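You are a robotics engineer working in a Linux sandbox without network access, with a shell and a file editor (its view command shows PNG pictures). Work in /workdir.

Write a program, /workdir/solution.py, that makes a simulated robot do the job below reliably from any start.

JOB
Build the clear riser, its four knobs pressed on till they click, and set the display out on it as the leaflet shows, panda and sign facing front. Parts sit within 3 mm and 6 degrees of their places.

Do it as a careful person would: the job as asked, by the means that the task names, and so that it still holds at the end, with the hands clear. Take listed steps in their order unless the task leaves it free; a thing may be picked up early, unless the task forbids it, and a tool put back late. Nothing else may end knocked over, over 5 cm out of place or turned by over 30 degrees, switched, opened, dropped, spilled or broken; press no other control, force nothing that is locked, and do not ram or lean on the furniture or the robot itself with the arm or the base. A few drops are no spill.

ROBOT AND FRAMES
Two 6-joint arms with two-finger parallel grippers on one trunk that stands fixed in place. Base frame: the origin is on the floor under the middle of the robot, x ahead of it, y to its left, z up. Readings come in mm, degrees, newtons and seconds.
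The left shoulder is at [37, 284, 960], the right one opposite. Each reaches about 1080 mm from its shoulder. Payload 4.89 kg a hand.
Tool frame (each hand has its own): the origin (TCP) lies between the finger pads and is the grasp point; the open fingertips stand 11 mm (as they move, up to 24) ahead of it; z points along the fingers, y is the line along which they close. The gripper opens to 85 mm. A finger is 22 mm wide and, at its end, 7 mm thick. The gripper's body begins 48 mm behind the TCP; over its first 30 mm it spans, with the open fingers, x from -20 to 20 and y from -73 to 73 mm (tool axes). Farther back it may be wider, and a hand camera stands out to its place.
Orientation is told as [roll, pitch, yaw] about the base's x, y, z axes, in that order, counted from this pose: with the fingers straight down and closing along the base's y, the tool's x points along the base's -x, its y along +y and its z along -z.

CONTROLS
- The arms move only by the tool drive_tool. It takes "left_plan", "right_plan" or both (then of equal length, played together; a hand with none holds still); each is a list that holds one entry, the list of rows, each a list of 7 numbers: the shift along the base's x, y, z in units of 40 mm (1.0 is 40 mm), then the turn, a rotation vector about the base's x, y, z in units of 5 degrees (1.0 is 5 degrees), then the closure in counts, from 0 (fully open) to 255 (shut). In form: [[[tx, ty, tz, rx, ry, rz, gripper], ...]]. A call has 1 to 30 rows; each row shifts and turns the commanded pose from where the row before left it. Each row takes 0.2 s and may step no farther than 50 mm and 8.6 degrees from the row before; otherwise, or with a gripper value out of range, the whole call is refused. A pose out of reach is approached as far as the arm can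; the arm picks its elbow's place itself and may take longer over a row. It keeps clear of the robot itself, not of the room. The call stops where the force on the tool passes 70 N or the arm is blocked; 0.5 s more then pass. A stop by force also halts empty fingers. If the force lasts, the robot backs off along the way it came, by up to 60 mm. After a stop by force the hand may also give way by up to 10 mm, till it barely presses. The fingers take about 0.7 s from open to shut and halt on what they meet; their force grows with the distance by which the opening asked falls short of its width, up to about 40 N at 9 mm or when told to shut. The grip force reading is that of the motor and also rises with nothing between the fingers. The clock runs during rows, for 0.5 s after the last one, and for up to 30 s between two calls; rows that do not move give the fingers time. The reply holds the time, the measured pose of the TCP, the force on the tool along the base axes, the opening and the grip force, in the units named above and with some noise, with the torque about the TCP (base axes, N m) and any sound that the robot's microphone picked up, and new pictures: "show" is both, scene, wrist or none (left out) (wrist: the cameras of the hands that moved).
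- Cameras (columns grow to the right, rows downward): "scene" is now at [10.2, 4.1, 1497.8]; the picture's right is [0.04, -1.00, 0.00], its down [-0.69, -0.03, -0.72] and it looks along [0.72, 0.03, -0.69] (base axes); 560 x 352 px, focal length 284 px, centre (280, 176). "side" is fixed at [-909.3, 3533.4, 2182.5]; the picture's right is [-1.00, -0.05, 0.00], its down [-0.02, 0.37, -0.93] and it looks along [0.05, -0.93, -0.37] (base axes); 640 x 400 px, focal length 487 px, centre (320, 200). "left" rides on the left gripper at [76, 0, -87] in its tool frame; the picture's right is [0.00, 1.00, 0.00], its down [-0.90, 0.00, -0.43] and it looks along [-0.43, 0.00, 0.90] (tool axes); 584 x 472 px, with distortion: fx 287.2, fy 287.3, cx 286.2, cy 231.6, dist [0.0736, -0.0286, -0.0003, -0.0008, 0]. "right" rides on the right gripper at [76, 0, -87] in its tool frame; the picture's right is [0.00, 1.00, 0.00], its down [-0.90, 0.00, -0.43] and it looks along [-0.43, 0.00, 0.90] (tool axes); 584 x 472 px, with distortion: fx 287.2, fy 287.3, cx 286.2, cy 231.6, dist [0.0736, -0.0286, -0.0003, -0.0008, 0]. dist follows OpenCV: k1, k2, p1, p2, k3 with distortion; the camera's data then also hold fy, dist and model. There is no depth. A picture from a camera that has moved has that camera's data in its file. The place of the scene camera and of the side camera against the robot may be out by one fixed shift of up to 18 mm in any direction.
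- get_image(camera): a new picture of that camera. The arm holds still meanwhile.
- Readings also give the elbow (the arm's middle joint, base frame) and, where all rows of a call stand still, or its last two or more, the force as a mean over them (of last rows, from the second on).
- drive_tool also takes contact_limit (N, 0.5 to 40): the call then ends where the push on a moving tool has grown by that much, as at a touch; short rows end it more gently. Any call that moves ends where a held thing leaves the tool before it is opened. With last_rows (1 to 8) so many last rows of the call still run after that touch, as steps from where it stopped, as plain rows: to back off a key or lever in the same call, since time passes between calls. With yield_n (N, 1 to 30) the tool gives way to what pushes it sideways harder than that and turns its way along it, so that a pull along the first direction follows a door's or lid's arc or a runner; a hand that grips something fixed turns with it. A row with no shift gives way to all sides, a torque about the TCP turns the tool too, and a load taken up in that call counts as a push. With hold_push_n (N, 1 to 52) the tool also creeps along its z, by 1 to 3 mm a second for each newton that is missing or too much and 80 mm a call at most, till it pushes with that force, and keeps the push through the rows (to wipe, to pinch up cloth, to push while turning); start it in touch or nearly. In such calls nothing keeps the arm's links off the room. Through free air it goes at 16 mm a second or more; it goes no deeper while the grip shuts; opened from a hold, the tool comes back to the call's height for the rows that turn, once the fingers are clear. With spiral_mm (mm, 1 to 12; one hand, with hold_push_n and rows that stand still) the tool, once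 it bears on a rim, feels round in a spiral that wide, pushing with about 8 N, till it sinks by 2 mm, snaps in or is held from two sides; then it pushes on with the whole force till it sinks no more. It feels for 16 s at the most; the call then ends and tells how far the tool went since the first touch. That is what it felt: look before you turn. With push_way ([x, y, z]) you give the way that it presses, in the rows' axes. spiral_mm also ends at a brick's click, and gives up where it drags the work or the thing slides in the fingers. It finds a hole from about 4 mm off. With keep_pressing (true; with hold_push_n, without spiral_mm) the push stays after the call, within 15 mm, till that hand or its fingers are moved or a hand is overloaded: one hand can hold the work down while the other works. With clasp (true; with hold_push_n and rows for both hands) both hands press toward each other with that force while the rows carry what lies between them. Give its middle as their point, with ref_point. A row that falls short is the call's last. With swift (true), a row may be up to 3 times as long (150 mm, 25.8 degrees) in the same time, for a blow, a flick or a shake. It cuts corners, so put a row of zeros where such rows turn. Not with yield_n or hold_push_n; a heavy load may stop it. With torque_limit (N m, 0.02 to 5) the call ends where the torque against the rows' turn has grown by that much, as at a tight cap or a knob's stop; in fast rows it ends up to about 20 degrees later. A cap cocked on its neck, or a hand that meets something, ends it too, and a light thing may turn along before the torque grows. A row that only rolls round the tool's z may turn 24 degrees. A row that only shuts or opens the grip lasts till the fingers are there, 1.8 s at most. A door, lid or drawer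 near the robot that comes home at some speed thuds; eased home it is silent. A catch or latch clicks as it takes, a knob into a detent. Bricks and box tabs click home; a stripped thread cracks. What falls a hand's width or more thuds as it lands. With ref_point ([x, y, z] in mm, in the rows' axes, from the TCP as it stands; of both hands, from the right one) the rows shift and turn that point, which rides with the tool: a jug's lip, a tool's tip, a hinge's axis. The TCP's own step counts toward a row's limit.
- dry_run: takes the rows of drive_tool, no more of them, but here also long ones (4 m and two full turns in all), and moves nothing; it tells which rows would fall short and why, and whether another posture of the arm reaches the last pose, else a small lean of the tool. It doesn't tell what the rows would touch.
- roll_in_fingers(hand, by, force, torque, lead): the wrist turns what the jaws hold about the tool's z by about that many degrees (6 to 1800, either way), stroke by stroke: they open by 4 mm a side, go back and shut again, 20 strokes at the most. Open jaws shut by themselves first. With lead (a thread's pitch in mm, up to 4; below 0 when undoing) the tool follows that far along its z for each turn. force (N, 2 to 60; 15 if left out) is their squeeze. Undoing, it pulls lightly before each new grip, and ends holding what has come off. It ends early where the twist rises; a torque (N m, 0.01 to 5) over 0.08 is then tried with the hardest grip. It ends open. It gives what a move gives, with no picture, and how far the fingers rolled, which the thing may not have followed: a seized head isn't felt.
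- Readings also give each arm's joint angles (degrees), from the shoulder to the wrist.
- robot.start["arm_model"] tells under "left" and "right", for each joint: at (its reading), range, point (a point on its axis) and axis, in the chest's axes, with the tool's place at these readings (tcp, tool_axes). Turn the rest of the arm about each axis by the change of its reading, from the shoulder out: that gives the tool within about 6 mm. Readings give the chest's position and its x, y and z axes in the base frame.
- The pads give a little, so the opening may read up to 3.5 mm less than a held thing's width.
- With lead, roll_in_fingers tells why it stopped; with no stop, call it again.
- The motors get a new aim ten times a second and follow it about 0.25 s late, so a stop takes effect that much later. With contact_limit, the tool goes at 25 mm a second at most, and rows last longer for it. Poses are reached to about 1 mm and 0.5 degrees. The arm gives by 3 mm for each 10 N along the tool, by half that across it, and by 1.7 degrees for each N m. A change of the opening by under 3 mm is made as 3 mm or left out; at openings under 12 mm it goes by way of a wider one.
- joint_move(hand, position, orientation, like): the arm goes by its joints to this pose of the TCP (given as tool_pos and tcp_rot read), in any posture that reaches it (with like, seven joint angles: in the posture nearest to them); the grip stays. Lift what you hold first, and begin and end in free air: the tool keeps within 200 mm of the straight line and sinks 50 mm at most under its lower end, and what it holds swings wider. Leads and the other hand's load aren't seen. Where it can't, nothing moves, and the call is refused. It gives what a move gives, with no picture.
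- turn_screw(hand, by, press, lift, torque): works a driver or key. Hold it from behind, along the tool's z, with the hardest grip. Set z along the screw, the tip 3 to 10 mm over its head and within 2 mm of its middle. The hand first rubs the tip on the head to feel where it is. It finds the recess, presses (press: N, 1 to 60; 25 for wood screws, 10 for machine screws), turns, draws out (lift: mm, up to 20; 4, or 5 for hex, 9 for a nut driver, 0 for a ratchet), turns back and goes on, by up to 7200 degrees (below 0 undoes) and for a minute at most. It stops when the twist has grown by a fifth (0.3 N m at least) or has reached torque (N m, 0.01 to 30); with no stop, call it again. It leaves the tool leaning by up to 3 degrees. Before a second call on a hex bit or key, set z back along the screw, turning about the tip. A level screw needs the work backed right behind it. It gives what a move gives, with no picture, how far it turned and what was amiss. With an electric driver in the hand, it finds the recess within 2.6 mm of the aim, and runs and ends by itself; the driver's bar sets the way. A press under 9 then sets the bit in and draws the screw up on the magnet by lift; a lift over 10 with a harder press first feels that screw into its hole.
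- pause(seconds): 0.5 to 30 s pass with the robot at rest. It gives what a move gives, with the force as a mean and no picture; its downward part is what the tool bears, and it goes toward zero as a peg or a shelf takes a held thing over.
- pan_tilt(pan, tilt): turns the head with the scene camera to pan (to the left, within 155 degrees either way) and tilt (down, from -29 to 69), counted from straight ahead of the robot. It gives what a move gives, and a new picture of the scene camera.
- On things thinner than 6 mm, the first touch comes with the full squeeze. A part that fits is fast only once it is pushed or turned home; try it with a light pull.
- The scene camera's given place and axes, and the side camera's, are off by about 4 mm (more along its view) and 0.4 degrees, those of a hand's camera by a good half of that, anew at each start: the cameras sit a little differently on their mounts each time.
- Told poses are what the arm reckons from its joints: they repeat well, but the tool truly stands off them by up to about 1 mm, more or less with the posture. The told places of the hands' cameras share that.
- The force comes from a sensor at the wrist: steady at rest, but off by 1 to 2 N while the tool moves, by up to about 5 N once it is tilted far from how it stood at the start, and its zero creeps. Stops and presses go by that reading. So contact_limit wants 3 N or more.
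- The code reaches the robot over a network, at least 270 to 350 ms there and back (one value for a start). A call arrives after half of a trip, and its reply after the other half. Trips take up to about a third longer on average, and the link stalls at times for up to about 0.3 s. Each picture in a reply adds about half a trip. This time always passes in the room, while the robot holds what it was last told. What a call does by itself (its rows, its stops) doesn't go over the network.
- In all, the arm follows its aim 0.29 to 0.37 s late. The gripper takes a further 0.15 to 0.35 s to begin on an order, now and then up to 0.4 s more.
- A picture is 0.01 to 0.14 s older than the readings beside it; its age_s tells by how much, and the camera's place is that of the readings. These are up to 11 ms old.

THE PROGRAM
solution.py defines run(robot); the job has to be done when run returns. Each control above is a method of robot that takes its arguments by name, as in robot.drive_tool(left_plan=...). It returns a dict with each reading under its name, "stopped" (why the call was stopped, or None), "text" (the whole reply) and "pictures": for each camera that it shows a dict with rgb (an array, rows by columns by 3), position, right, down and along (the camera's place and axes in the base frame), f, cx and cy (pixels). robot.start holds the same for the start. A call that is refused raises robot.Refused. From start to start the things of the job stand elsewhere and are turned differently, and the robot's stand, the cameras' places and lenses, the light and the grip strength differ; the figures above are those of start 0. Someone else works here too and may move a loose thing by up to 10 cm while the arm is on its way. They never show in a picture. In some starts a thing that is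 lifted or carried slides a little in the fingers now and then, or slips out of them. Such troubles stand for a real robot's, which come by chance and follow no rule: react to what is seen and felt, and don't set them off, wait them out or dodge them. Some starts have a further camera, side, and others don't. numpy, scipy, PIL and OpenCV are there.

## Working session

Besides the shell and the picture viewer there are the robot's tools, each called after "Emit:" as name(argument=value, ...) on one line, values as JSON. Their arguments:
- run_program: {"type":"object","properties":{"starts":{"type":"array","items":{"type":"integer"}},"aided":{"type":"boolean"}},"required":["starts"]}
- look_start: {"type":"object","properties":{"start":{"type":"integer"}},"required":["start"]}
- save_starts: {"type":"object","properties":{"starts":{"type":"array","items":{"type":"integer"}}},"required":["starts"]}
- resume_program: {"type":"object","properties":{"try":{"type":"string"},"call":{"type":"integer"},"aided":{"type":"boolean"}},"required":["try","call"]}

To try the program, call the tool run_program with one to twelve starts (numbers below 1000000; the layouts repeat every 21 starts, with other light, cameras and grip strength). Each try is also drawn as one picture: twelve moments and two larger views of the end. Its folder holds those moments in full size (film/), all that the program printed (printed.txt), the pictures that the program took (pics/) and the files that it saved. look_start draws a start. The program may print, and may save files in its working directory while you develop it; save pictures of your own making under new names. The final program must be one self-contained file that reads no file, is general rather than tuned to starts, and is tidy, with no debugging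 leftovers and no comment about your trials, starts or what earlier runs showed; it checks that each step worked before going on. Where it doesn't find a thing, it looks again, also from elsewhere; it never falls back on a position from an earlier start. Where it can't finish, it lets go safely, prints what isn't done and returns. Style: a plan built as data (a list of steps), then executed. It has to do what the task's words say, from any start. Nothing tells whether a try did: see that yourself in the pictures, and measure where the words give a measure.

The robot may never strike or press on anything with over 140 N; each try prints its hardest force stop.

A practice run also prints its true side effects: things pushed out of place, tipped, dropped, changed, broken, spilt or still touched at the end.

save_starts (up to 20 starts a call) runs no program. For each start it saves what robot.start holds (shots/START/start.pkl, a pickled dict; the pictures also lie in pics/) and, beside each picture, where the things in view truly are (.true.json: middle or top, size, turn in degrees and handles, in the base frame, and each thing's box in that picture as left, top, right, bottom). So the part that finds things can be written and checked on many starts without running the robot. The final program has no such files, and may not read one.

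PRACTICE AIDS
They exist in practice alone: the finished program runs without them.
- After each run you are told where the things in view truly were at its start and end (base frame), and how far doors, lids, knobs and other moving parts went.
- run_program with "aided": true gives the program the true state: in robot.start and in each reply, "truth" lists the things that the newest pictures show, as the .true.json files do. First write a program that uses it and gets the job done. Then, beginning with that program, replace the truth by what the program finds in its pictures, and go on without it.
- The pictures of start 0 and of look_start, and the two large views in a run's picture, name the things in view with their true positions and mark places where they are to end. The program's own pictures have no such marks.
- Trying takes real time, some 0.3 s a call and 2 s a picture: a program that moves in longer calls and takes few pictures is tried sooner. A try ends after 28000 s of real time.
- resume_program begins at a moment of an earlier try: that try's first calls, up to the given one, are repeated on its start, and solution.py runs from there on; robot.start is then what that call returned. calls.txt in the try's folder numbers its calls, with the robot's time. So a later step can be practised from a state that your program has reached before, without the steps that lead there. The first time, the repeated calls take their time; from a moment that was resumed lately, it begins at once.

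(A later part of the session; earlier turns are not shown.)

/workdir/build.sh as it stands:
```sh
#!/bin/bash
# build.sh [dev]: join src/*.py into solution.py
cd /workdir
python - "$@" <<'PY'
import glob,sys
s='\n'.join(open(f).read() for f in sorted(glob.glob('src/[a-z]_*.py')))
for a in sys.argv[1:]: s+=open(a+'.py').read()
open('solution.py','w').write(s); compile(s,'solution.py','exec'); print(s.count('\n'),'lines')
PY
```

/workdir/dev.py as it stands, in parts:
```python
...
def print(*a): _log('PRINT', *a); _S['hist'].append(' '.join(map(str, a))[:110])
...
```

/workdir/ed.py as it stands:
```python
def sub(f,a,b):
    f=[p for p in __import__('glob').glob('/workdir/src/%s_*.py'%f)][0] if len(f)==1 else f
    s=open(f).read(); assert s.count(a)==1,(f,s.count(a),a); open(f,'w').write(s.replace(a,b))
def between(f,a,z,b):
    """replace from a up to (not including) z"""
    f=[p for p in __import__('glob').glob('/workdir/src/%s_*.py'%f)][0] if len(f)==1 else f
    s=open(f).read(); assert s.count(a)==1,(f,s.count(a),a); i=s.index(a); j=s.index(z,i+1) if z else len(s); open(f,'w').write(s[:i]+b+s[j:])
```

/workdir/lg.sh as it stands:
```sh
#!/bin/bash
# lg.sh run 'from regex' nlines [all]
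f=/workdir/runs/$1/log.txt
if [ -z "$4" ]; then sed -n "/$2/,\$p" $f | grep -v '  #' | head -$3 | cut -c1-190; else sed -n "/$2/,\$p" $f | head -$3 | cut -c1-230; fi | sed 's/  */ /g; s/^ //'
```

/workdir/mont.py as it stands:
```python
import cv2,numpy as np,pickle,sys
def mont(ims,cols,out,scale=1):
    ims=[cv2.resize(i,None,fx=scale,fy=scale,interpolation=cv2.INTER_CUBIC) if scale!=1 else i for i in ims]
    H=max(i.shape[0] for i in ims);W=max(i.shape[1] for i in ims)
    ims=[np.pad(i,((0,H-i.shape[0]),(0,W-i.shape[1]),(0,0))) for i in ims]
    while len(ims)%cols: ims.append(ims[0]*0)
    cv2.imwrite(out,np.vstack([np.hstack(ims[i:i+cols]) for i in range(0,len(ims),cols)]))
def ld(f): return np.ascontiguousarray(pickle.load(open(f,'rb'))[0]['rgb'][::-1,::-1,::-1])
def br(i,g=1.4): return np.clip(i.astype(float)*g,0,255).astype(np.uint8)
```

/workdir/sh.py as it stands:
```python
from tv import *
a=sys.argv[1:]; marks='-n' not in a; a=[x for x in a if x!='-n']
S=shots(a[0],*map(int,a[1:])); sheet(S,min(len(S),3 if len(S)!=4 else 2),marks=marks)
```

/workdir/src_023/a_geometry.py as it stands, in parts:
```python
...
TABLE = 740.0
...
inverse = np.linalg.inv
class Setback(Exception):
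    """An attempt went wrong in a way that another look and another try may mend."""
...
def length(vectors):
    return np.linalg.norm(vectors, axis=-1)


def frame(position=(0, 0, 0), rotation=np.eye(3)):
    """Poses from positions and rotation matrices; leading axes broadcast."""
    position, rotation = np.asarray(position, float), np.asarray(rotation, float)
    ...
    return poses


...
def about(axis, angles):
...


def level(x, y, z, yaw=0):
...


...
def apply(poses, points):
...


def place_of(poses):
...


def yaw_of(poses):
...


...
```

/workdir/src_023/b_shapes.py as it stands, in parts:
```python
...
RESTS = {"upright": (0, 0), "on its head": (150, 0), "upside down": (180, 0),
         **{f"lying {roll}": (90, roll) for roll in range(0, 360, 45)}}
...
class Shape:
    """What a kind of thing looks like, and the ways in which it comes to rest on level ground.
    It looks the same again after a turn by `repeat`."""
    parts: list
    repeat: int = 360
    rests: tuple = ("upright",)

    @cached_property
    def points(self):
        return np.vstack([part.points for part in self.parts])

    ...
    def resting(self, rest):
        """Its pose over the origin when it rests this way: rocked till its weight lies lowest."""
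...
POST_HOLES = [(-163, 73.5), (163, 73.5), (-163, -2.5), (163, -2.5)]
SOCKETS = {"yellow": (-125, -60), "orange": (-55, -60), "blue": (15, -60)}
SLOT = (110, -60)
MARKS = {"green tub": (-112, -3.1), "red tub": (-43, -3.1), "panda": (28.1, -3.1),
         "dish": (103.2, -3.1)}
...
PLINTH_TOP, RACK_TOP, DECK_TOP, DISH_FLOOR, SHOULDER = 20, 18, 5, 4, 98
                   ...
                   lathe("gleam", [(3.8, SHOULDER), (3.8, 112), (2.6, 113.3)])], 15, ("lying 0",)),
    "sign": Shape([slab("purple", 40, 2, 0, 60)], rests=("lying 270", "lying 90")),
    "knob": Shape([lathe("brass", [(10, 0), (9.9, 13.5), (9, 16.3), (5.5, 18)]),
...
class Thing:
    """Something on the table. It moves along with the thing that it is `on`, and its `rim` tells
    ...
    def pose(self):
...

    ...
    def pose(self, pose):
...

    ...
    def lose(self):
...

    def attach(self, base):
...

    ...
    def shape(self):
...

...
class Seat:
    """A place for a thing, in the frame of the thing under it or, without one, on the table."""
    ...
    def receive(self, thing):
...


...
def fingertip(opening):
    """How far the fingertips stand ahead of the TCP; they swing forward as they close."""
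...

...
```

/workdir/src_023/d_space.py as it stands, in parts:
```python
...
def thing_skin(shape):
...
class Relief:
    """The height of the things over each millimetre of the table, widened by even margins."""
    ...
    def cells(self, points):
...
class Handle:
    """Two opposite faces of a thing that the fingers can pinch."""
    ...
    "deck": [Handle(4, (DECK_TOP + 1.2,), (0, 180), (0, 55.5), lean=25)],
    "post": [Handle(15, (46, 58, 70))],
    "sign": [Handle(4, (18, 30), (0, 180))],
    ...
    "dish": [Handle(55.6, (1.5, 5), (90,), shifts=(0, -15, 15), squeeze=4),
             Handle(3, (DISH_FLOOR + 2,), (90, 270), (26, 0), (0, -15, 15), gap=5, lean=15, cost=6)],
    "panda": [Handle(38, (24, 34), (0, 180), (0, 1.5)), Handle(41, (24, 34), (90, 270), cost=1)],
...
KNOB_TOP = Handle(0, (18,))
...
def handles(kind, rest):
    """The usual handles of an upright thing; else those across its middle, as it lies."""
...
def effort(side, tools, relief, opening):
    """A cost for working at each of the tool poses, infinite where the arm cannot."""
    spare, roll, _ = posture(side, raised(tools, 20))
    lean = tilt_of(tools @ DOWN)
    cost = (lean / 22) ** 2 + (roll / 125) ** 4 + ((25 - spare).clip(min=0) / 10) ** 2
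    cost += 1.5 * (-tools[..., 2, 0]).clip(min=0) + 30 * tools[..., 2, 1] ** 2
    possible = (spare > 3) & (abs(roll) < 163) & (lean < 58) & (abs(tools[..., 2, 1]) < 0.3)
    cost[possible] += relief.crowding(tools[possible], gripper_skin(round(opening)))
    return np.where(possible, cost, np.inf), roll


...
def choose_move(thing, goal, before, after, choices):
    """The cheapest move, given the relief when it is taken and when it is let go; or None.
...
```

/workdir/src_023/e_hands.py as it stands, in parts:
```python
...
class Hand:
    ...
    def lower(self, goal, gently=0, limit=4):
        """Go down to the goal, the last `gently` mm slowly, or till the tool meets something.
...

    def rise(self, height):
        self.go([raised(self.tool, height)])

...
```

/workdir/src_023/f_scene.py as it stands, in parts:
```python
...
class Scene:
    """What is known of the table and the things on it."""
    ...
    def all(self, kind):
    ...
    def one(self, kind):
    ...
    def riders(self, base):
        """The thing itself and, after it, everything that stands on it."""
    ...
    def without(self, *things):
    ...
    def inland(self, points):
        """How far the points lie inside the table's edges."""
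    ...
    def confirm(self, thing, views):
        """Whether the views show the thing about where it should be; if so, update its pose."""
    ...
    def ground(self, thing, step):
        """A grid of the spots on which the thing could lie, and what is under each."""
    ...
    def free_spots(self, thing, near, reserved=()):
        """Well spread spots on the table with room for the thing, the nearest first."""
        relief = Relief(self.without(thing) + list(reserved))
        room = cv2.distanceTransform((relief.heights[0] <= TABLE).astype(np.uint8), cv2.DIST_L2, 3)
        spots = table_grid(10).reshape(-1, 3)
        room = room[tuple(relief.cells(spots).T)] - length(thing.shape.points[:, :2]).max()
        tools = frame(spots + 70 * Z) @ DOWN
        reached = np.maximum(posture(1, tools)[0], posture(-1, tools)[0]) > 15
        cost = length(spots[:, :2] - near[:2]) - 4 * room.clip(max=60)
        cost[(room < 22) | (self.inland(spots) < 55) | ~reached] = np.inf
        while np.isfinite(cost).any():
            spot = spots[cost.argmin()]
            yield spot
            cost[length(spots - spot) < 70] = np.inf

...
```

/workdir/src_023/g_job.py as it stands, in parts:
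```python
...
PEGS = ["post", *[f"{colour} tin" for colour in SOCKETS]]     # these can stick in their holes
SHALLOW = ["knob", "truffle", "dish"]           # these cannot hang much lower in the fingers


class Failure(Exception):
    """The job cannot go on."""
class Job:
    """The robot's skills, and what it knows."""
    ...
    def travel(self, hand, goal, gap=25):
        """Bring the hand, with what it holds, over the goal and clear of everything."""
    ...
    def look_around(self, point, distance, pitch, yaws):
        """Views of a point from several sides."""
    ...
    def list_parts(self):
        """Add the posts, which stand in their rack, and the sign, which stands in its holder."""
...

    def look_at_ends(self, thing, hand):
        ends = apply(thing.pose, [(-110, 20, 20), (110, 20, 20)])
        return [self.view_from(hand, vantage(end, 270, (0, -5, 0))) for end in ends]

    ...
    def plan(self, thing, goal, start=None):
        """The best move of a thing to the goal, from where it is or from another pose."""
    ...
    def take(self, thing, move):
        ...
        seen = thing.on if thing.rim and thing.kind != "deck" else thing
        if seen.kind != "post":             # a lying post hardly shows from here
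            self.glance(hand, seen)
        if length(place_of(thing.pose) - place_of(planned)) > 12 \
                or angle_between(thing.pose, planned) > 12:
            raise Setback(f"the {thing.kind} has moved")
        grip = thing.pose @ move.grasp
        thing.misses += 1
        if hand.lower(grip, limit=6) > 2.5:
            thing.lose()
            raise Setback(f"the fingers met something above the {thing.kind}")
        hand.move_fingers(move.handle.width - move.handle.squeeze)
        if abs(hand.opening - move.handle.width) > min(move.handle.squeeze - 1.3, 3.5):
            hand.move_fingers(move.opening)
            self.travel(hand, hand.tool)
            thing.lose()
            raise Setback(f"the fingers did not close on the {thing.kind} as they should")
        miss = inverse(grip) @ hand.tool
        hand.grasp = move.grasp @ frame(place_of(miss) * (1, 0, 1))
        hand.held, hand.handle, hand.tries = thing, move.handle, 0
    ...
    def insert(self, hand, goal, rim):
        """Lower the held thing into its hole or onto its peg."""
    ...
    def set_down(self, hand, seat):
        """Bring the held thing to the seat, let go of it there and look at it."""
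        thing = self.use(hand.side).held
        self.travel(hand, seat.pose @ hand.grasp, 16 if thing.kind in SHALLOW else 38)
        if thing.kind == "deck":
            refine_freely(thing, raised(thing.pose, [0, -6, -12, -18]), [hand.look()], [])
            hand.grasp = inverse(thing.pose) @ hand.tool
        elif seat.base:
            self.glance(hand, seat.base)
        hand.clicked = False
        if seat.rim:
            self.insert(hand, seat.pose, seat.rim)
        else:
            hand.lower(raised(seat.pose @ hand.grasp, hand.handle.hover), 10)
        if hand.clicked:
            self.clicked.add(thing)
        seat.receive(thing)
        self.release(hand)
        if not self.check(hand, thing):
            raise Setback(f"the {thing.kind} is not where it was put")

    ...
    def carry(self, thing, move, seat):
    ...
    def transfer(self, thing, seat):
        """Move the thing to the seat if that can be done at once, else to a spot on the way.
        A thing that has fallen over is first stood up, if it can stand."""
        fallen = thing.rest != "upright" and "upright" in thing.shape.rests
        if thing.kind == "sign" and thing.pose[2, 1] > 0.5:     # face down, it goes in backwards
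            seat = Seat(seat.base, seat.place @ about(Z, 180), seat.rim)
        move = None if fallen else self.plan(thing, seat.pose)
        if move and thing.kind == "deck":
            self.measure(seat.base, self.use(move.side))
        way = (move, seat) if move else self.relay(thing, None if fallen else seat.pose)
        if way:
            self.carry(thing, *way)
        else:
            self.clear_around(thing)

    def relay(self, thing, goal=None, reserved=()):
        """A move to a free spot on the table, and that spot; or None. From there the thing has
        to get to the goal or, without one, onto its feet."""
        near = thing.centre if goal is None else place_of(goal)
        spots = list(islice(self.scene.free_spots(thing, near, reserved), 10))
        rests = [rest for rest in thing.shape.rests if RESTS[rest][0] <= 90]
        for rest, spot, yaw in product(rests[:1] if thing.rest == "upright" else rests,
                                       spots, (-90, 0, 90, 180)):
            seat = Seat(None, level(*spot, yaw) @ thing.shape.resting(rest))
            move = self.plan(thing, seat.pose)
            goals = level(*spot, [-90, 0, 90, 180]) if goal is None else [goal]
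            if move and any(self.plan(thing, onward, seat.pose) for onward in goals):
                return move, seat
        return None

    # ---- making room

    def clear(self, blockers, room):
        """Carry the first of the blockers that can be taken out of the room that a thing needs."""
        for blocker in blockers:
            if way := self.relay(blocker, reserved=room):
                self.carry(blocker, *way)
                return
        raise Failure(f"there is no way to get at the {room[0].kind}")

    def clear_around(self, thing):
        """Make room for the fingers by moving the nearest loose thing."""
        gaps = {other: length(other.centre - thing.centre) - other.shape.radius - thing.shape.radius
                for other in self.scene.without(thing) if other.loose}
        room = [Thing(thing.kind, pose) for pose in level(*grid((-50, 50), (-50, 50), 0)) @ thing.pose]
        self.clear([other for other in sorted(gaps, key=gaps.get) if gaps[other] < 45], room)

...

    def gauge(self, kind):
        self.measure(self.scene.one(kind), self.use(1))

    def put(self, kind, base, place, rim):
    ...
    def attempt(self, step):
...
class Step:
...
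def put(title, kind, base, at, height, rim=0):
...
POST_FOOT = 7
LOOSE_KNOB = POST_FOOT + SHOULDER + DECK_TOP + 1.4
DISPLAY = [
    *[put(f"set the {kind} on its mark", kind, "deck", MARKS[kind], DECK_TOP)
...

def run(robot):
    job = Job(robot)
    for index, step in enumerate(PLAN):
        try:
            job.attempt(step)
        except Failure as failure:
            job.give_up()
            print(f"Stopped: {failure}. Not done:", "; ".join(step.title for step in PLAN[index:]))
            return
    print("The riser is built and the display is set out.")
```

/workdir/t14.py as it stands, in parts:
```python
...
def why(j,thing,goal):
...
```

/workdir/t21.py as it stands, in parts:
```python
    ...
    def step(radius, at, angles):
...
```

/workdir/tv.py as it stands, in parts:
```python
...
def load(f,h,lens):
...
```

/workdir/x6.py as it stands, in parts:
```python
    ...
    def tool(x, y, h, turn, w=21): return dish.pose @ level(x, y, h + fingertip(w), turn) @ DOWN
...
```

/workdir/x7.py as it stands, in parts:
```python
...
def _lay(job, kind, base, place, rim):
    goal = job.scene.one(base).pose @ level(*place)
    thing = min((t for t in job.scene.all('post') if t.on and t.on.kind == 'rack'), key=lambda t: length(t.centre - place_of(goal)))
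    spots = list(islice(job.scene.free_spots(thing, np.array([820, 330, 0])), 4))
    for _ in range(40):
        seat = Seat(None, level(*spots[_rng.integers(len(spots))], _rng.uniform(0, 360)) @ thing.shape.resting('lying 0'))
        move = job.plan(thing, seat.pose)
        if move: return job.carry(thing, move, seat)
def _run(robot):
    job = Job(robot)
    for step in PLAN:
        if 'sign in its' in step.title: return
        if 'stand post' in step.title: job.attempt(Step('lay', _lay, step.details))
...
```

```bash
cd /workdir && cat ed.py && cat > /tmp/e.py <<'E'
import sys; sys.path.insert(0,'/workdir')
from ed import *
sub('g','''SHALLOW = ["knob", "truffle", "dish"]           # these cannot hang much lower in the fingers
''','')
sub('g','''        self.travel(hand, seat.pose @ hand.grasp, 16 if thing.kind in SHALLOW else 38)
''','''        self.travel(hand, seat.pose @ hand.grasp, np.clip(hand.slack() + 5, 18, 52))
''')
sub('e','''    def rise(self, height):''','''    def slack(self):
        """How far the held thing could slide down before it left the fingers."""
        tips = apply(self.tool, [fingertip(self.opening) * Z])
        return apply(self.held.pose, self.held.shape.points)[:, 2].max() - tips[0, 2]

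    def rise(self, height):''')
sub('d','"post": [Handle(15, (46, 58, 70))]','"post": [Handle(15, (50, 60, 70))]')
sub('d','abs(roll) < 163','abs(roll) < 169')
sub('b','''rests=("lying 270", "lying 90")),''','''rests=("lying 270", "lying 90", "upright", "lying 0")),''')
sub('b','''    """What a kind of thing looks like, and the ways in which it comes to rest on level ground.
    It looks the same again after a turn by `repeat`."""''','''    """What a kind of thing looks like, and the ways in which it comes to rest on level ground,
    the one in which it is set down first. It looks the same again after a turn by `repeat`."""''')
sub('g','''        fallen = thing.rest != "upright" and "upright" in thing.shape.rests
''','''        fallen = thing.rest != "upright" and thing.shape.rests[0] == "upright"
''')
sub('g','''        way = (move, seat) if move else self.relay(thing, None if fallen else seat.pose)
        if way:
            self.carry(thing, *way)
        else:
            self.clear_around(thing)
''','''        if move:
            self.carry(thing, move, seat)
        elif not self.relay(thing, None if fallen else seat.pose):
            self.clear_around(thing)
''')
between('g','    def relay(self','    def clear_around','''    def relay(self, thing, goal=None, reserved=()):
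        """Carry the thing to a free spot on the table, if there is one from which it can get to
        the goal or, without one, onto its feet. Tells whether there was."""
        near = thing.centre if goal is None else place_of(goal)
        spots = list(islice(self.scene.free_spots(thing, near, reserved), 10))
        rests = [rest for rest in thing.shape.rests if RESTS[rest][0] <= 90]
        for rest, spot, yaw in product(rests[:1] if thing.rest == "upright" else rests,
                                       spots, (-90, 0, 90, 180)):
            seat = Seat(None, level(*spot, yaw) @ thing.shape.resting(rest))
            move = self.plan(thing, seat.pose)
            goals = level(*spot, [-90, 0, 90, 180]) if goal is None else [goal]
            if move and any(self.plan(thing, onward, seat.pose) for onward in goals):
                self.carry(thing, move, seat)
                return True
        return False

    # ---- making room

    def clear(self, blockers, room):
        """Carry the first of the blockers that can be taken out of the room that a thing needs."""
        if not any(self.relay(blocker, reserved=room) for blocker in blockers):
            raise Failure(f"there is no way to get at the {room[0].kind}")

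''')
sub('g','''    def gauge(self, kind):''','''    def look_ahead(self, steps):
        """Bring forward any part that those set up before it would keep the hands from."""
        built = {kind: self.scene.one(kind) for kind in ("plinth", "rack", "leaflet")}
        standing = list(built.values())
        for kind, base, place, _ in (step.details for step in steps):
            for thing in self.scene.all(kind):
                if thing.loose and is_cramped(thing, list(built.values())[:3], standing):
                    if not self.relay(thing, reserved=[thing, *standing]):
                        self.clear_around(thing)
                    return False
            built[kind] = Thing(kind, built[base].pose @ level(*place))
            standing.append(built[kind])
        return True

    def gauge(self, kind):''')
sub('g','''        if hand.lower(grip, limit=6) > 2.5:
            thing.lose()
''','''        if hand.lower(grip, limit=6) > 2.5:
            self.look_about(thing.centre)
            thing.lose()
''')
sub('g','''    def look_at_ends(self''','''    def look_about(self, point):
        """Check that the things on the table around a point still stand where they did."""
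        views = self.look_around(point, 330, -5, (-60, 0, 60))
        for thing in self.scene.without():
            near = thing.on is None and length(thing.centre - point) < 170
            if near and not self.scene.confirm(thing, views):
                thing.lose()

    def look_at_ends(self''')
E
python /tmp/e.py
```

```text
def sub(f,a,b):
    f=[p for p in __import__('glob').glob('/workdir/src/%s_*.py'%f)][0] if len(f)==1 else f
    s=open(f).read(); assert s.count(a)==1,(f,s.count(a),a); open(f,'w').write(s.replace(a,b))
def between(f,a,z,b):
    """replace from a up to (not including) z"""
    f=[p for p in __import__('glob').glob('/workdir/src/%s_*.py'%f)][0] if len(f)==1 else f
    s=open(f).read(); assert s.count(a)==1,(f,s.count(a),a); i=s.index(a); j=s.index(z,i+1) if z else len(s); open(f,'w').write(s[:i]+b+s[j:])
```

```bash
cd /workdir && cat > /tmp/e.py <<'E'
import sys; sys.path.insert(0,'/workdir')
from ed import *
between('g','    def look_ahead(self','    def gauge(self','''    def look_ahead(self, steps):
        """Bring forward any part that those set up before it would keep the hands from."""
        def cost(thing, relief):
            move = choose_move(thing, thing.pose, relief, relief, handles(thing.kind, thing.rest))
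            return move.cost if move else np.inf

        standing = [self.scene.one(kind) for kind in ("plinth", "rack", "leaflet")]
        now = Relief(standing)
        for kind, base, place, _ in (step.details for step in steps):
            for thing in self.scene.all(kind):
                if thing.loose and cost(thing, Relief(standing)) > cost(thing, now) + 12:
                    if not self.relay(thing, reserved=[thing, *standing]):
                        self.clear_around(thing)
                    return False
            under = next(thing for thing in standing if thing.kind == base)
            standing.append(Thing(kind, under.pose @ level(*place)))
        return True

''')
between('g','DISPLAY = [','\n\ndef run(robot)','''RISER = [
    *[put(f"stand post {n} in the plinth", "post", "plinth", at, POST_FOOT, rim=13)
      for n, at in enumerate(POST_HOLES, 1)],
    put("stand the sign in its slot", "sign", "plinth", SLOT, PLINTH_TOP, rim=12),
    *[put(f"set the {colour} tin in its socket", f"{colour} tin", "plinth", at, 6, rim=14)
      for colour, at in SOCKETS.items()],
    put("lay the deck on the posts", "deck", "plinth", (0, 35.5), POST_FOOT + SHOULDER, rim=15),
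    *[put(f"set knob {n} on its post", "knob", "plinth", at, LOOSE_KNOB, rim=8.5)
      for n, at in enumerate(POST_HOLES, 1)],
]
DISPLAY = [
    *[put(f"set the {kind} on its mark", kind, "deck", MARKS[kind], DECK_TOP)
      for kind in ("green tub", "red tub", "dish", "panda")],
    *[put(f"lay truffle {n} in the dish", "truffle", "dish", (0, y), DISH_FLOOR)
      for n, y in enumerate((29, 0, -29), 1)],
]
PLAN = [
    Step("find the parts", Job.survey),
    Step("count the posts and the sign", Job.list_parts),
    Step("calibrate the right camera", Job.calibrate, (-1,)),
    Step("calibrate the left camera", Job.calibrate, (1,)),
    Step("place the parts more exactly", Job.review),
    Step("slide the deck to the table's edge", Job.park_deck),
    Step("draw the plinth within reach", Job.draw_plinth),
    Step("bring forward what the riser would shut off", Job.look_ahead, (RISER + DISPLAY,)),
    Step("measure the plinth", Job.gauge, ("plinth",)),
    *RISER,
    *[Step(f"press knob {n} till it clicks", Job.press_knob, ((*at, LOOSE_KNOB),))
      for n, at in enumerate(POST_HOLES, 1)],
    Step("measure the deck", Job.gauge, ("deck",)),
    *DISPLAY,
    Step("look the display over", Job.look_over, (DISPLAY,)),
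    Step("move the hands clear", Job.finish),
]
''')
sub('g','''                if thing.loose and cost(''','''                if thing.loose and cost(''')
E
python /tmp/e.py && ./build.sh && cat > mock.py <<'E'
"""mock.py first last [shuffle]: planning-only run of the whole job on surveyed layouts"""
from tv import *
import io,contextlib
def worlds():
    W={L:(None,ks) for L,(tab,ks) in pickle.load(open('worlds.pkl','rb')).items()}
    for d in sorted(glob.glob('runs/01[5-9]_start*')+glob.glob('runs/02*_start*')):
        f=glob.glob(d+'/p023_*.pkl')
        if not f: continue
        s=pickle.load(open(f[0],'rb')); W[int(d.split('start')[1])%21]=(s['sides'],[(t[0],t[1]) for t in s['things'][:19]])
    sides=W[1][0]
    return {L:(w[0] if w[0] is not None else sides,w[1]) for L,w in sorted(W.items())}
class H:
    def __init__(s,side): s.side=side; s.held=None; s.tool=frame()
    def go(s,poses,stride=0): s.tool=poses[-1]; s.held.pose=s.tool@inverse(s.grasp)
class Mock(Job):
    def __init__(s,sides,ks,rng):
        s.scene=Scene(); s.scene.sides=sides; s.scene.things=[Thing(k,p) for k,p in ks]; s.placed={}; s.clicked=set(); s.hands={1:H(1),-1:H(-1)}; s.log=[]; s.rng=rng; s.victim=None; s.n=0
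    def use(s,side): return s.hands[side]
    def measure(s,*a): return []
    def see(s,*a): pass
    def view_from(s,*a): pass
    def release(s,h): h.held=None
    def take(s,t,m):
        if t is s.victim:
            s.victim=None
            if shove(s.scene,t,s.rng,60,90): s.log.append('moved %s'%t.kind); raise Setback('moved')
        if m.cost>22: s.log.append('%s c%.0f'%(t.kind,m.cost))
        h=s.hands[m.side]; h.held,h.grasp=t,m.grasp
        if t.on and t.on.kind=='sign in holder': t.on.kind='holder'
        t.attach(None); t.rim=0; return h
    def carry(s,t,m,seat):
        h=s.take(t,m); h.held=None; s.n+=1
        if seat.base is None: s.log.append('%s %s>%s'%(t.kind,t.pose[:2,3].round().astype(int),seat.pose[:2,3].round().astype(int)))
        Seat(seat.base,seat.place@m.spin,seat.rim).receive(t)
    def press_knob(s,place):
        k=s.placed['knob',place]; r=Relief(s.scene.without(k))
        if not choose_move(k,k.pose,r,r,[KNOB_TOP]): raise Failure('knob top')
def fits(sc,t,gap):
    R=Relief(sc.without(*sc.riders(t))); p=apply(t.pose,thing_skin(t.shape)[:,:3]); c=R.cells(p)
    r=min(length(place_of(t.pose)[:2]-(37,s*284)) for s in (1,-1))
    return (R.heights[gap//2,c[:,0],c[:,1]]<=TABLE).all() and sc.inland(p).min()>25 and r<1075
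def shove(sc,t,rng,a,b,gap=20):
    p=t.pose
    for _ in range(30):
        ang=rng.random()*6.283; d=rng.uniform(a,b); t.pose=frame((d*np.cos(ang),d*np.sin(ang),0))@p@about(Z,rng.uniform(-180,180)*(a==0))
        if fits(sc,t,gap): return True
    t.pose=p
def play(L,seed):
    rng=np.random.default_rng(seed*100+L); j=Mock(*W[L],rng); j.list_parts()
    small=[t for t in j.scene.things if t.loose or t.kind=='sign in holder']
    if seed:
        for t in small: shove(j.scene,t,rng,0,70,28)
        j.victim=rng.choice([t for t in small if t.loose])
    t0=time.time(); res='ok'
    for st in PLAN[5:-2]:
        try:
            with contextlib.redirect_stdout(io.StringIO()): j.attempt(st)
        except Failure as f: res='FAIL %s: %s'%(st.title,f); pickle.dump([(t.kind,t.pose) for t in j.scene.things],open(f'v/fail_{L}_{seed}.pkl','wb')); break
    print(L,seed,res,j.n,'; '.join(j.log),'%.0fs'%(time.time()-t0),flush=True); return j
W=worlds()
if __name__=='__main__':
    for seed in range(int(sys.argv[1]),int(sys.argv[2])+1):
        for L in (map(int,sys.argv[3:]) if sys.argv[3:] else W): play(L,seed)
E
(OMP_NUM_THREADS=1 timeout 560 python mock.py 0 0 17 19 0 1 2 3 4 5 6 7 > /tmp/m1.txt 2>&1 &) ; OMP_NUM_THREADS=1 timeout 560 python mock.py 0 0 8 9 10 11 12 13 14 15 16 18 > /tmp/m2.txt 2>&1; sleep 20; cat /tmp/m1.txt /tmp/m2.txt
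```

```text
1994 lines
Traceback (most recent call last):
  File "/workdir/mock.py", line 63, in <module>
    for L in (map(int,sys.argv[3:]) if sys.argv[3:] else W): play(L,seed)
                                                             ~~~~^^^^^^^^
  File "/workdir/mock.py", line 57, in play
    with contextlib.redirect_stdout(io.StringIO()): j.attempt(st)
                                                    ~~~~~~~~~^^^^
  File "/workdir/src/g_job.py", line 492, in attempt
    if step.action(self, *step.details) in (None, True):
       ~~~~~~~~~~~^^^^^^^^^^^^^^^^^^^^^
  File "/workdir/src/g_job.py", line 453, in press_knob
    self.travel(hand, knob.pose @ move.grasp)
    ~~~~~~~~~~~^^^^^^^^^^^^^^^^^^^^^^^^^^^^^^
  File "/workdir/src/g_job.py", line 29, in travel
    body = np.vstack([gripper_skin(round(opening)) for opening in (hand.opening, hand.asked)])
                                                                   ^^^^^^^^^^^^
AttributeError: 'H' object has no attribute 'opening'
Traceback (most recent call last):
  File "/workdir/mock.py", line 63, in <module>
    for L in (map(int,sys.argv[3:]) if sys.argv[3:] else W): play(L,seed)
                                                             ~~~~^^^^^^^^
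  File "/workdir/mock.py", line 57, in play
    with contextlib.redirect_stdout(io.StringIO()): j.attempt(st)
                                                    ~~~~~~~~~^^^^
  File "/workdir/src/g_job.py", line 492, in attempt
    if step.action(self, *step.details) in (None, True):
       ~~~~~~~~~~~^^^^^^^^^^^^^^^^^^^^^
  File "/workdir/src/g_job.py", line 453, in press_knob
    self.travel(hand, knob.pose @ move.grasp)
    ~~~~~~~~~~~^^^^^^^^^^^^^^^^^^^^^^^^^^^^^^
  File "/workdir/src/g_job.py", line 29, in travel
    body = np.vstack([gripper_skin(round(opening)) for opening in (hand.opening, hand.asked)])
                                                                   ^^^^^^^^^^^^
AttributeError: 'H' object has no attribute 'opening'
```

```bash
cd /workdir && sed -i 's/^W=worlds()/W=worlds()\nPLAN=[Step(s.title,Mock.press_knob,s.details) if s.action is Job.press_knob else s for s in PLAN]/' mock.py; OMP_NUM_THREADS=1 timeout 560 python mock.py 0 0 17 19 0 1 2 3 4 5 6 7 > /tmp/m1.txt 2>&1 & cd /workdir; OMP_NUM_THREADS=1 timeout 560 python mock.py 0 0 8 9 10 11 12 13 14 15 16 18 > /tmp/m2.txt 2>&1; wait; cat /tmp/m1.txt /tmp/m2.txt | cut -c1-250
```

```text
17 0 ok 21 green tub [1036  -64]>[ 870 -380] 40s
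19 0 ok 20  23s
0 0 ok 20  25s
1 0 ok 20  25s
2 0 ok 21 red tub [1132 -289]>[800 260] 27s
3 0 ok 20  26s
4 0 ok 20  28s
5 0 ok 20  25s
6 0 ok 20  29s
7 0 FAIL set the dish on its mark: there is no way to get at the dish 17 truffle [1014 -387]>[ 960 -480]; truffle [ 944 -277]>[ 900 -250] 50s
8 0 ok 20  33s
9 0 ok 20  26s
10 0 ok 20  23s
11 0 ok 20  24s
12 0 ok 20  24s
13 0 ok 22 truffle [ 601 -108]>[ 720 -200]; truffle [ 720 -200]>[ 940 -290] 29s
14 0 ok 20  23s
15 0 ok 21 red tub [1010 -219]>[700 350] 28s
16 0 ok 21 blue tin [786 119]>[650 290] 29s
18 0 ok 22 green tub [884 -72]>[ 950 -250]; blue tin [864 254]>[780 350] 28s
```

```bash
cd /workdir && cat > t27.py <<'E'
from mock import *
import t14
def load(L,seed):
    j=Mock(W[L][0],pickle.load(open(f'v/fail_{L}_{seed}.pkl','rb')),None); return j
def top(j,out='v/a.png'):
    R=Relief(j.scene.things).heights[0]; im=cv2.applyColorMap(np.clip((R-TABLE)*1.6,0,255).astype(np.uint8),cv2.COLORMAP_VIRIDIS)[100:760,180:1560][::-1,::-1].copy(); cv2.imwrite(out,cv2.resize(im,None,fx=.6,fy=.6,interpolation=cv2.INTER_AREA))
if __name__=='__main__':
    L,seed,kind=int(sys.argv[1]),int(sys.argv[2]),sys.argv[3]; j=load(L,seed)
    for t in j.scene.things:
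        if t.pose[2,3]<741: print(t.kind,t.pose[:2,3].round(),round(float(yaw_of(t.pose))),end='; ')
    print()
    for t in j.scene.all(kind):
        if t.pose[2,3]<750:
            print(t.kind,t.pose[:2,3]); t14.why(j,t,j.scene.one('deck').pose@level(*MARKS.get(kind,MARKS['dish']),5))
    top(j)
E
python t27.py 7 0 dish; grep -h "plan dish" runs/*_start7/log.txt runs/*_start28/log.txt 2>/dev/null | head -5 | cut -c1-200
```

```text
plinth [801.  20.] -90; rack [906. 379.] 93; leaflet [1038.  225.] -81; holder [ 651. -258.] 78; panda [ 872. -352.] 104; dish [1059. -297.] 175; truffle [ 913. -418.] 0; truffle [ 900. -250.] 0; truffle [ 960. -480.] 0; 
dish [1058.6 -297.1]
1 leave n 188 best overlap -6.7 lean 5 at [ 11.  -38.8  18.3   0. ] world [ 823.9 -122.   856.7]
1 take unreachable spare -213 roll []
1 leave n 30 best overlap -5.9 lean 15 at [ 11.  -11.3  24.5   0. ] world [ 827.4 -120.5  855.9]
1 take unreachable spare -245 roll []
-1 leave n 116 best overlap -6.7 lean 0 at [-11.  -38.8  18.3   0. ] world [ 844.4 -122.   856.7]
-1 take unreachable spare -58 roll []
-1 leave n 39 best overlap -5.9 lean 15 at [ 11.  -11.3  24.5   0. ] world [ 827.4 -120.5  855.9]
-1 take unreachable spare -43 roll []
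```

```bash
cd /workdir && cat > /tmp/e.py <<'E'
import sys; sys.path.insert(0,'/workdir')
from ed import *
sub('d','''             Handle(3, (DISH_FLOOR + 2,), (90, 270), (26, 0), (0, -15, 15), gap=5, lean=15, cost=6)],''',
'''             Handle(3, (DISH_FLOOR + 2,), (90, 270), (26, 0), (0, -15, 15), gap=5, cost=6),
             Handle(3, (DISH_FLOOR + 2,), (0, 180), (0, 49.3), gap=5, cost=9)],''')
E
python /tmp/e.py
OMP_NUM_THREADS=1 timeout 570 python mock.py 0 0 7 13 15 > /tmp/m1.txt 2>&1; cat /tmp/m1.txt; (OMP_NUM_THREADS=1 nohup python mock.py 1 3 > /tmp/m1.txt 2>&1 &) ; (OMP_NUM_THREADS=1 nohup python mock.py 4 6 > /tmp/m2.txt 2>&1 &) ; python fr.py 023 23 15 | cut -c1-300
```

```text
7 0 ok 20  27s
13 0 ok 22 truffle [ 601 -108]>[ 720 -200]; truffle [ 720 -200]>[ 940 -290] 28s
15 0 ok 21 red tub [1010 -219]>[700 350] 27s
== 023_start15
  284 DROP post id(lying0/90) mv
  411 DROP post id(lying0/90) mv id-no !post≠put id-nox17 !FAILED stand post 4 in the plinth Failure('the post is nowhere to be seen')
  END cpu 87 calls 425 pics 153
  GRADE BAD post far y0 t0; BAD tin far y0 t0; BAD tin far y0 t0; BAD tin far y0 t0; BAD knob far y0 t0; BAD knob far y0 t0; BAD knob far y0 t0; BAD knob far y0 t0; BAD sign far y-2 t0; BAD deck far y0 t0; BAD tub far y19 t0; BAD tub far y19 t0; BAD panda far y1
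== 023_start23
  197 DROP post id-nox15 !FAILED stand post 1 in the plinth Failure('the post is nowhere to be seen')
  END cpu 67 calls 291 pics 118
  GRADE BAD post far y0 t68; BAD post far y0 t68; BAD post far y0 t68; BAD post far y0 t68; BAD tin far y0 t0; BAD tin far y0 t0; BAD tin far y0 t0; knob unseen; knob unseen; knob unseen; knob unseen; BAD sign far y-13 t0; BAD deck far y0 t0; BAD tub far y-5 t0;
```

```bash
cd /workdir && ./lg.sh 023_start23 'FUMBLE post' 400 | grep -E "identify|discover|plan|PRINT|FUMBLE" | head -12 | cut -c1-150; ./lg.sh 023_start15 'STEP stand post 4' 400 all | grep -E "identify|discover|plan|PRINT|FUMBLE|TOUCH|contact|examine" | head -30 | cut -c1-190; ls runs/023_start23 | grep -E "p0(2[5-9]|3)" | tr '\n' ' '
```

```text
197.4 FUMBLE post row 7 [873.8 131.6 797.5]
199.9 PRINT stand post 1 in the plinth: the post slipped out of the fingers; trying again
242.2 discover post True lying 0 like 0.73 [1048.9 276.4 747.5] -85.3 err [123.5 -15. -53.5] yaw 0.0 tilt 90.0/0 0.7s
265.1 identify post False lying 0 [1058.2 157. 744.5] -85.3 err [122.2 -21.6 -56.5] yaw 0.0 tilt 90.0/0 0.8s
265.1 discover post True lying 0 like 0.71 [1056.1 117.4 747.5] 92.4 err [123.7 -61. -53.5] yaw -0.0 tilt 90.0/0 0.4s
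290.8 identify post False lying 0 [1060.6 127. 744.5] 92.4 err [125.6 -51.6 -56.5] yaw -0.0 tilt 90.0/0 0.7s
290.8 discover post True lying 0 like 0.80 [1055.5 70.9 747.5] 89.9 err [150.6 -25.5 -16.5] yaw 0.0 tilt 90.0/68 0.4s
316.6 identify post False lying 0 [1066. 46.1 744.5] 89.9 err [156.5 -50.4 -19.5] yaw 0.0 tilt 90.0/68 0.9s
344.7 discover post True lying 0 like 0.73 [632.2 -47.7 752.5] 90.1 err [-272.9 -144.1 -11.5] yaw 0.0 tilt 90.0/68 1.2s
371.5 identify post False lying 0 [638.9 -50.2 742.5] 90.1 err [-266.2 -146.6 -21.5] yaw 0.0 tilt 90.0/68 0.8s
371.5 discover post True lying 0 like 0.61 [644.6 15.7 752.5] -90.7 err [-261.1 -193.9 -11.5] yaw 0.0 tilt 90.0/68 0.8s
401.6 identify post False lying 0 [639.4 12.4 742.5] -90.7 err [-264.3 -197.3 -21.5] yaw 0.0 tilt 90.0/68 0.8s
393.5 plan post upright [942.6 479.9 745. ] -> [ 802. -105.6 747. ] L c0.6 w15 o30 | lean 5 roll 17 spare 57 | lean 5 roll 12 spare 33 0.6s
405.7 #162 l 20 d [ 0.3 0.5 -92.2] g 165 {'contact_limit': 6} -> [941.5, 478.8, 815.6] F [0.1, 0.0, 0.6] w 29.5 0.1 
411.3 FUMBLE post row 5 [921.5 389.2 795.7]
413.7 PRINT stand post 4 in the plinth: the post slipped out of the fingers; trying again
442.3 discover post True lying 0 like 0.96 [879.7 338. 747.5] 87.9 err [ 0.7 2.7 -0.5] yaw -0.0 tilt 90.0/90 0.5s
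450.5 look p053_examine_l 
455.3 look p054_examine_l 
460.2 look p055_examine_l 
465.1 look p056_examine_l 
465.1 identify post True lying 0 [883.7 449. 747.5] 87.9 err [ 0.6 0.4 -0.5] yaw -0.0 tilt 90.0/90 0.7s
465.1 plan post lying 0 [883.7 449. 747.5] -> [ 780. -113.3 747.5] L c8.1 w15 o30 | lean 25 roll 73 spare 99 | lean 25 roll 118 spare 48 0.2s
465.1 plan post lying 0 [883.7 449. 747.5] -> [ 723.4 -170. 747.5] L c7.8 w15 o30 | lean 15 roll -103 spare 103 | lean 15 roll 32 spare 30 0.2s
465.1 plan post lying 0 [883.7 449. 747.5] -> [ 780. -226.7 747.5] L c20.0 w15 o22 | lean 0 roll 82 spare 104 | lean 0 roll -60 spare 5 0.2s
477.0 #187 l 10 d [ 0.1 0.2 -41.6] g 189 {'contact_limit': 6} -> [881.1, 375.7, 765.6] F [0.0, -0.3, 0.4] w 22.0 0.0 
495.7 #192 l 18 d [ 3.5 -2.3 -59.8] g 249 {'contact_limit': 4} -> [778.9, -152.9, 785.1] F [0.0, 0.5, 1.0] w 14.8 38.5 stopped in row 10: TOUCH
511.9 look p057_examine_r 
516.8 look p058_examine_r 
521.7 look p059_examine_r 
526.6 look p060_examine_r 
526.6 identify post False lying 0 [ 776.7 -114.3 766.5] 92.4 err [ 1. -2.7 4.5] yaw 0.0 tilt 94.0/75 0.9s
526.6 PRINT stand post 4 in the plinth: the post is not where it was put; trying again
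545.7 discover post True lying 0 like 0.54 [670.6 -58.3 752.5] 175.8 err [-164.9 113.8 -5.5] yaw -0.0 tilt 90.0/75 0.7s
554.0 look p064_examine_r 
558.8 look p065_examine_r 
563.6 look p066_examine_r 
568.5 look p067_examine_r 
568.5 identify post False lying 0 [563.6 -56.1 740.5] 175.8 err [-158.8 111.7 -17.5] yaw -0.0 tilt 90.0/75 0.9s
568.5 discover post True lying 0 like 0.50 [ 792.3 -114.7 747.5] -98.1 err [ 5.3 -2.8 -10.5] yaw -0.0 tilt 90.0/75 0.4s
579.9 look p068_examine_r 
584.8 look p069_examine_r 
p025_take_r.pkl p026_slide_r.pkl p027_look_at_ends_l.pkl p028_look_at_ends_l.pkl p029_take_l.pkl p030_search_l.pkl p031_search_l.pkl p032_search_l.pkl p033_search_l.pkl p034_lookouts_l.pkl p035_lookouts_l.pkl p036_lookouts_l.pkl p037_examine_l.pkl p038_examine_l.pkl p039_examine_l.pkl 
```

```bash
cd /workdir && cat > /tmp/e.py <<'E'
import sys; sys.path.insert(0,'/workdir')
from ed import *
sub('f','''        room = room[tuple(relief.cells(spots).T)] - length(thing.shape.points[:, :2]).max()
''','''        room = room[tuple(relief.cells(spots).T)] - thing.shape.radius
''')
sub('f','(room < 22)','(room < 16)')
E
python /tmp/e.py; python sh.py 023_start23 30 31 32 34 35 36 -n
```

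```text
(no output)
```

View /workdir/v/a.png

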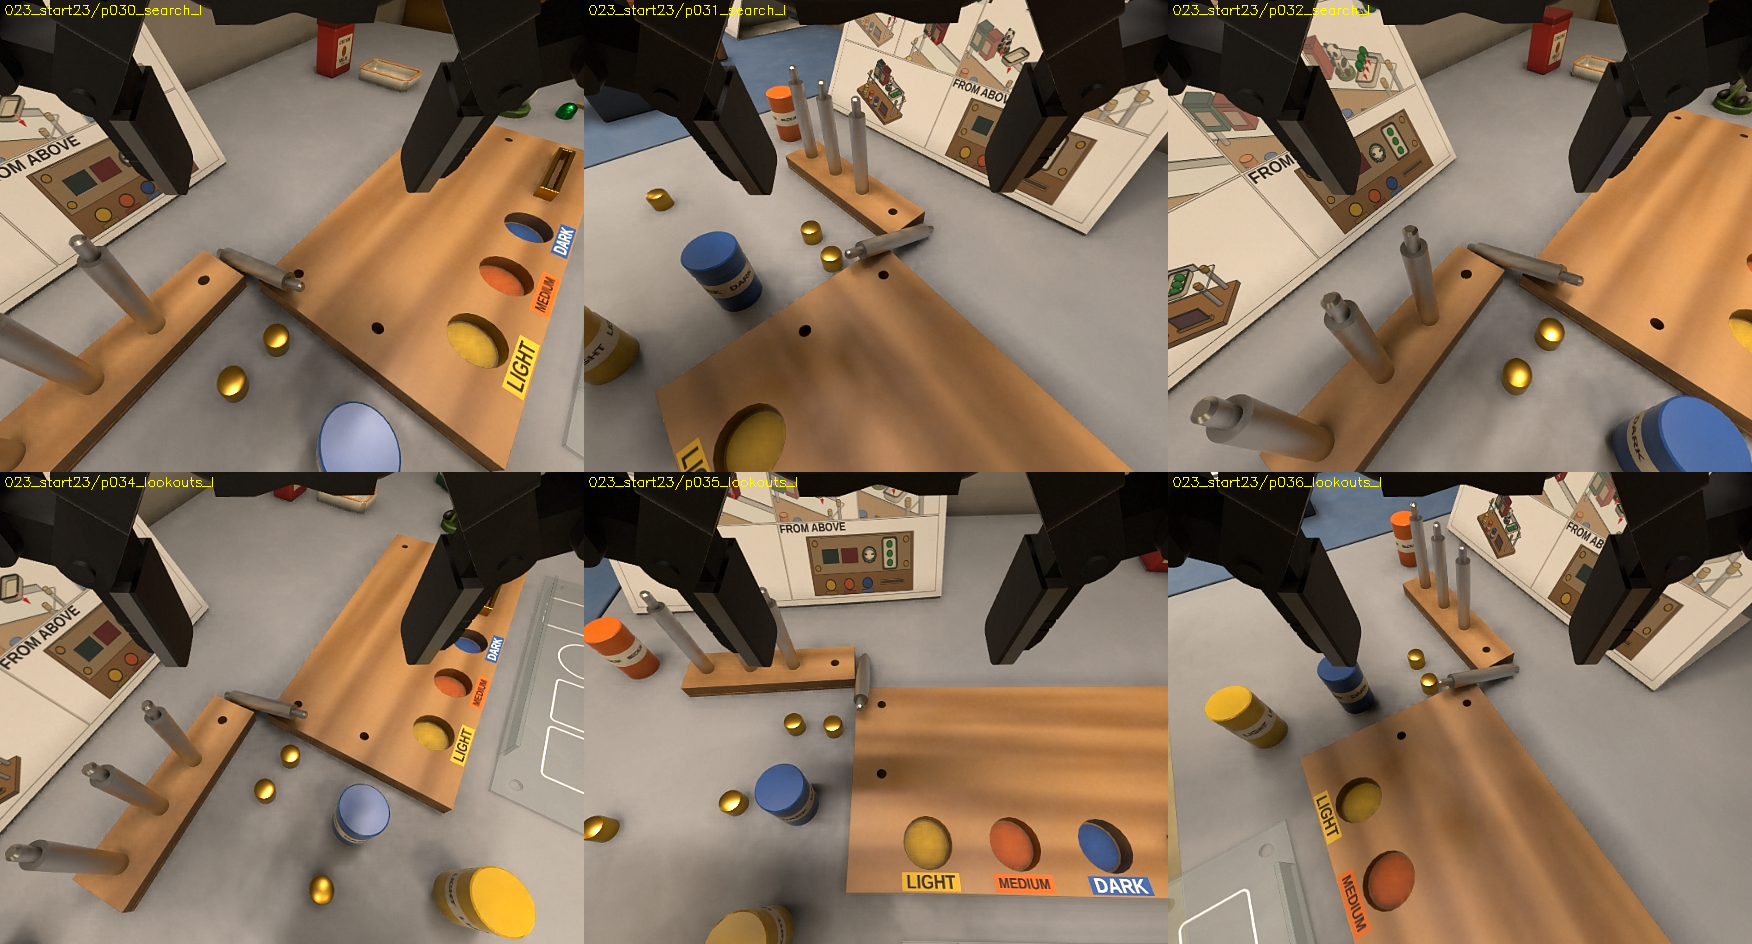

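```bash
cd /workdir && cat t23.py | head -40; cat t19.py | head -30; cat /tmp/m1.txt /tmp/m2.txt | cut -c1-220 | grep -v " ok 20  "
```

```text
from t19 import *
def trial(run,ns,c,az,k,rng):
    S=shots(run,*ns); V=[s.view for s in S]; sc=S[-1].scene; c=np.array(c,float); P=posepost(c,az)
    t=min(sc.all('post'),key=lambda t:length(t.centre-c)); t.attach(None); t.rim=0; t.lost=False
    t.pose=nudged(frame(),[*rng.normal(0,4,2),20*(rng.random()<.3),0,0,rng.normal(0,4)+180*k],c)@P
    t0=time.time(); res=sc.identify(t,V); m=inverse(P)@t.pose; e=apply(m,[t.shape.middle])[0]-t.shape.middle
    return '%s %s e%s a%.1f %.1fs'%(res,'OK ' if m[2,2]>0 else 'BAD',e.round(1),min(tilt_of(m),180-tilt_of(m)),time.time()-t0)
rng=np.random.default_rng(1)
for i,(run,ns,c,az) in enumerate(sets()): print(run[4:],trial(run,ns[3:],c,az,i%2,rng),'|',trial(run,ns[3:],c,az,1-i%2,rng))
for run,ns,c,az in [('021_start9',(40,41,42,43),(1048,275,747),88),('021_start2',(36,37,38,39),(1033,215,747),90),('021_start10',(36,37,38,39),(1036,160,747),90),('021_start13',(66,67,68,69),(1056,225,747),100),('021_start16',(41,42,43,44),(1015,130,747),86)]:
    print('leaflet',trial(run,ns,c,az,0,rng))
for run,ns in (('021_start6',(33,34)),('021_start0',(33,34)),('021_start13',(59,60)),('021_start13',(61,62))):
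    S=shots(run,*ns); sc=S[-1].scene; t=[t for t in sc.all('post') if t.lost][0]; t0=time.time()
    r=sc.stuck(t,[s.view for s in S]); print(run,r,t.centre,tilt_of(t.pose),'%.1fs'%(time.time()-t0))
from t17 import *
NAT=[('021_start0',(35,36,37),(1057,406,747),82),('021_start2',(33,34,35),(926,139,759),None),('021_start2',(44,45,46),(836,343,748),None),('021_start7',(33,34,35),(819,284,748),125),('021_start9',(33,34,35),(1048,275,747),88),
('021_start10',(33,34,35),(1033,35,748),90),('021_start13',(63,64,65),(823,165,767),None),('021_start16',(38,39,40),(854,276,748),None),('021_start6',(35,36,37),(937,245,805),None)]
if __name__=='__main__':
  for run,ns,c,az in NAT+[(r,n[:3],c,a) for r,n,c,a in sets()]:
    S=shots(run,*ns); V=[s.view for s in S]; sc=S[-1].scene; c=np.array(c,float)
    lost=[t for t in sc.all('post') if t.lost]; t=lost[0] if lost else min(sc.all('post'),key=lambda t:length(t.centre-c))
    last=t.centre; out=''; skip=[]; t0=time.time()
    for k in range(2):
        spots,under=sc.ground(t,5); allowed=(sc.inland(spots)>8)&(length(spots[...,:2]-last[:2])<300)
        for p in skip: allowed&=length(spots[...,:2]-p[:2])>45
        m=Matcher(t,V,sc.without(t),'lying 0'); spot=m.search(spots,allowed,5)
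        if spot is None: break
        P=spot@m.rest; cc=apply(P,[t.shape.middle])[0]; skip.append(cc); a=np.degrees(np.arctan2(P[1,2],P[0,2]))
        out+=' | e%s a%s like %.2f sc %.2f'%((cc-c).round().astype(int),'?' if az is None else '%.0f'%((a-az+90)%180-90),m.likeness(spot,.1),m.score(spot))
    print(run,out,'%.1fs'%(time.time()-t0))
0 1 ok 20 moved yellow tin 32s
1 1 ok 20 moved red tub 25s
2 1 ok 21 moved knob; red tub [1132 -289]>[800 260] 30s
0 4 ok 20 moved red tub 29s
1 4 ok 20 moved truffle 26s
2 4 ok 21 moved yellow tin; red tub [1132 -289]>[800 240] 30s
```

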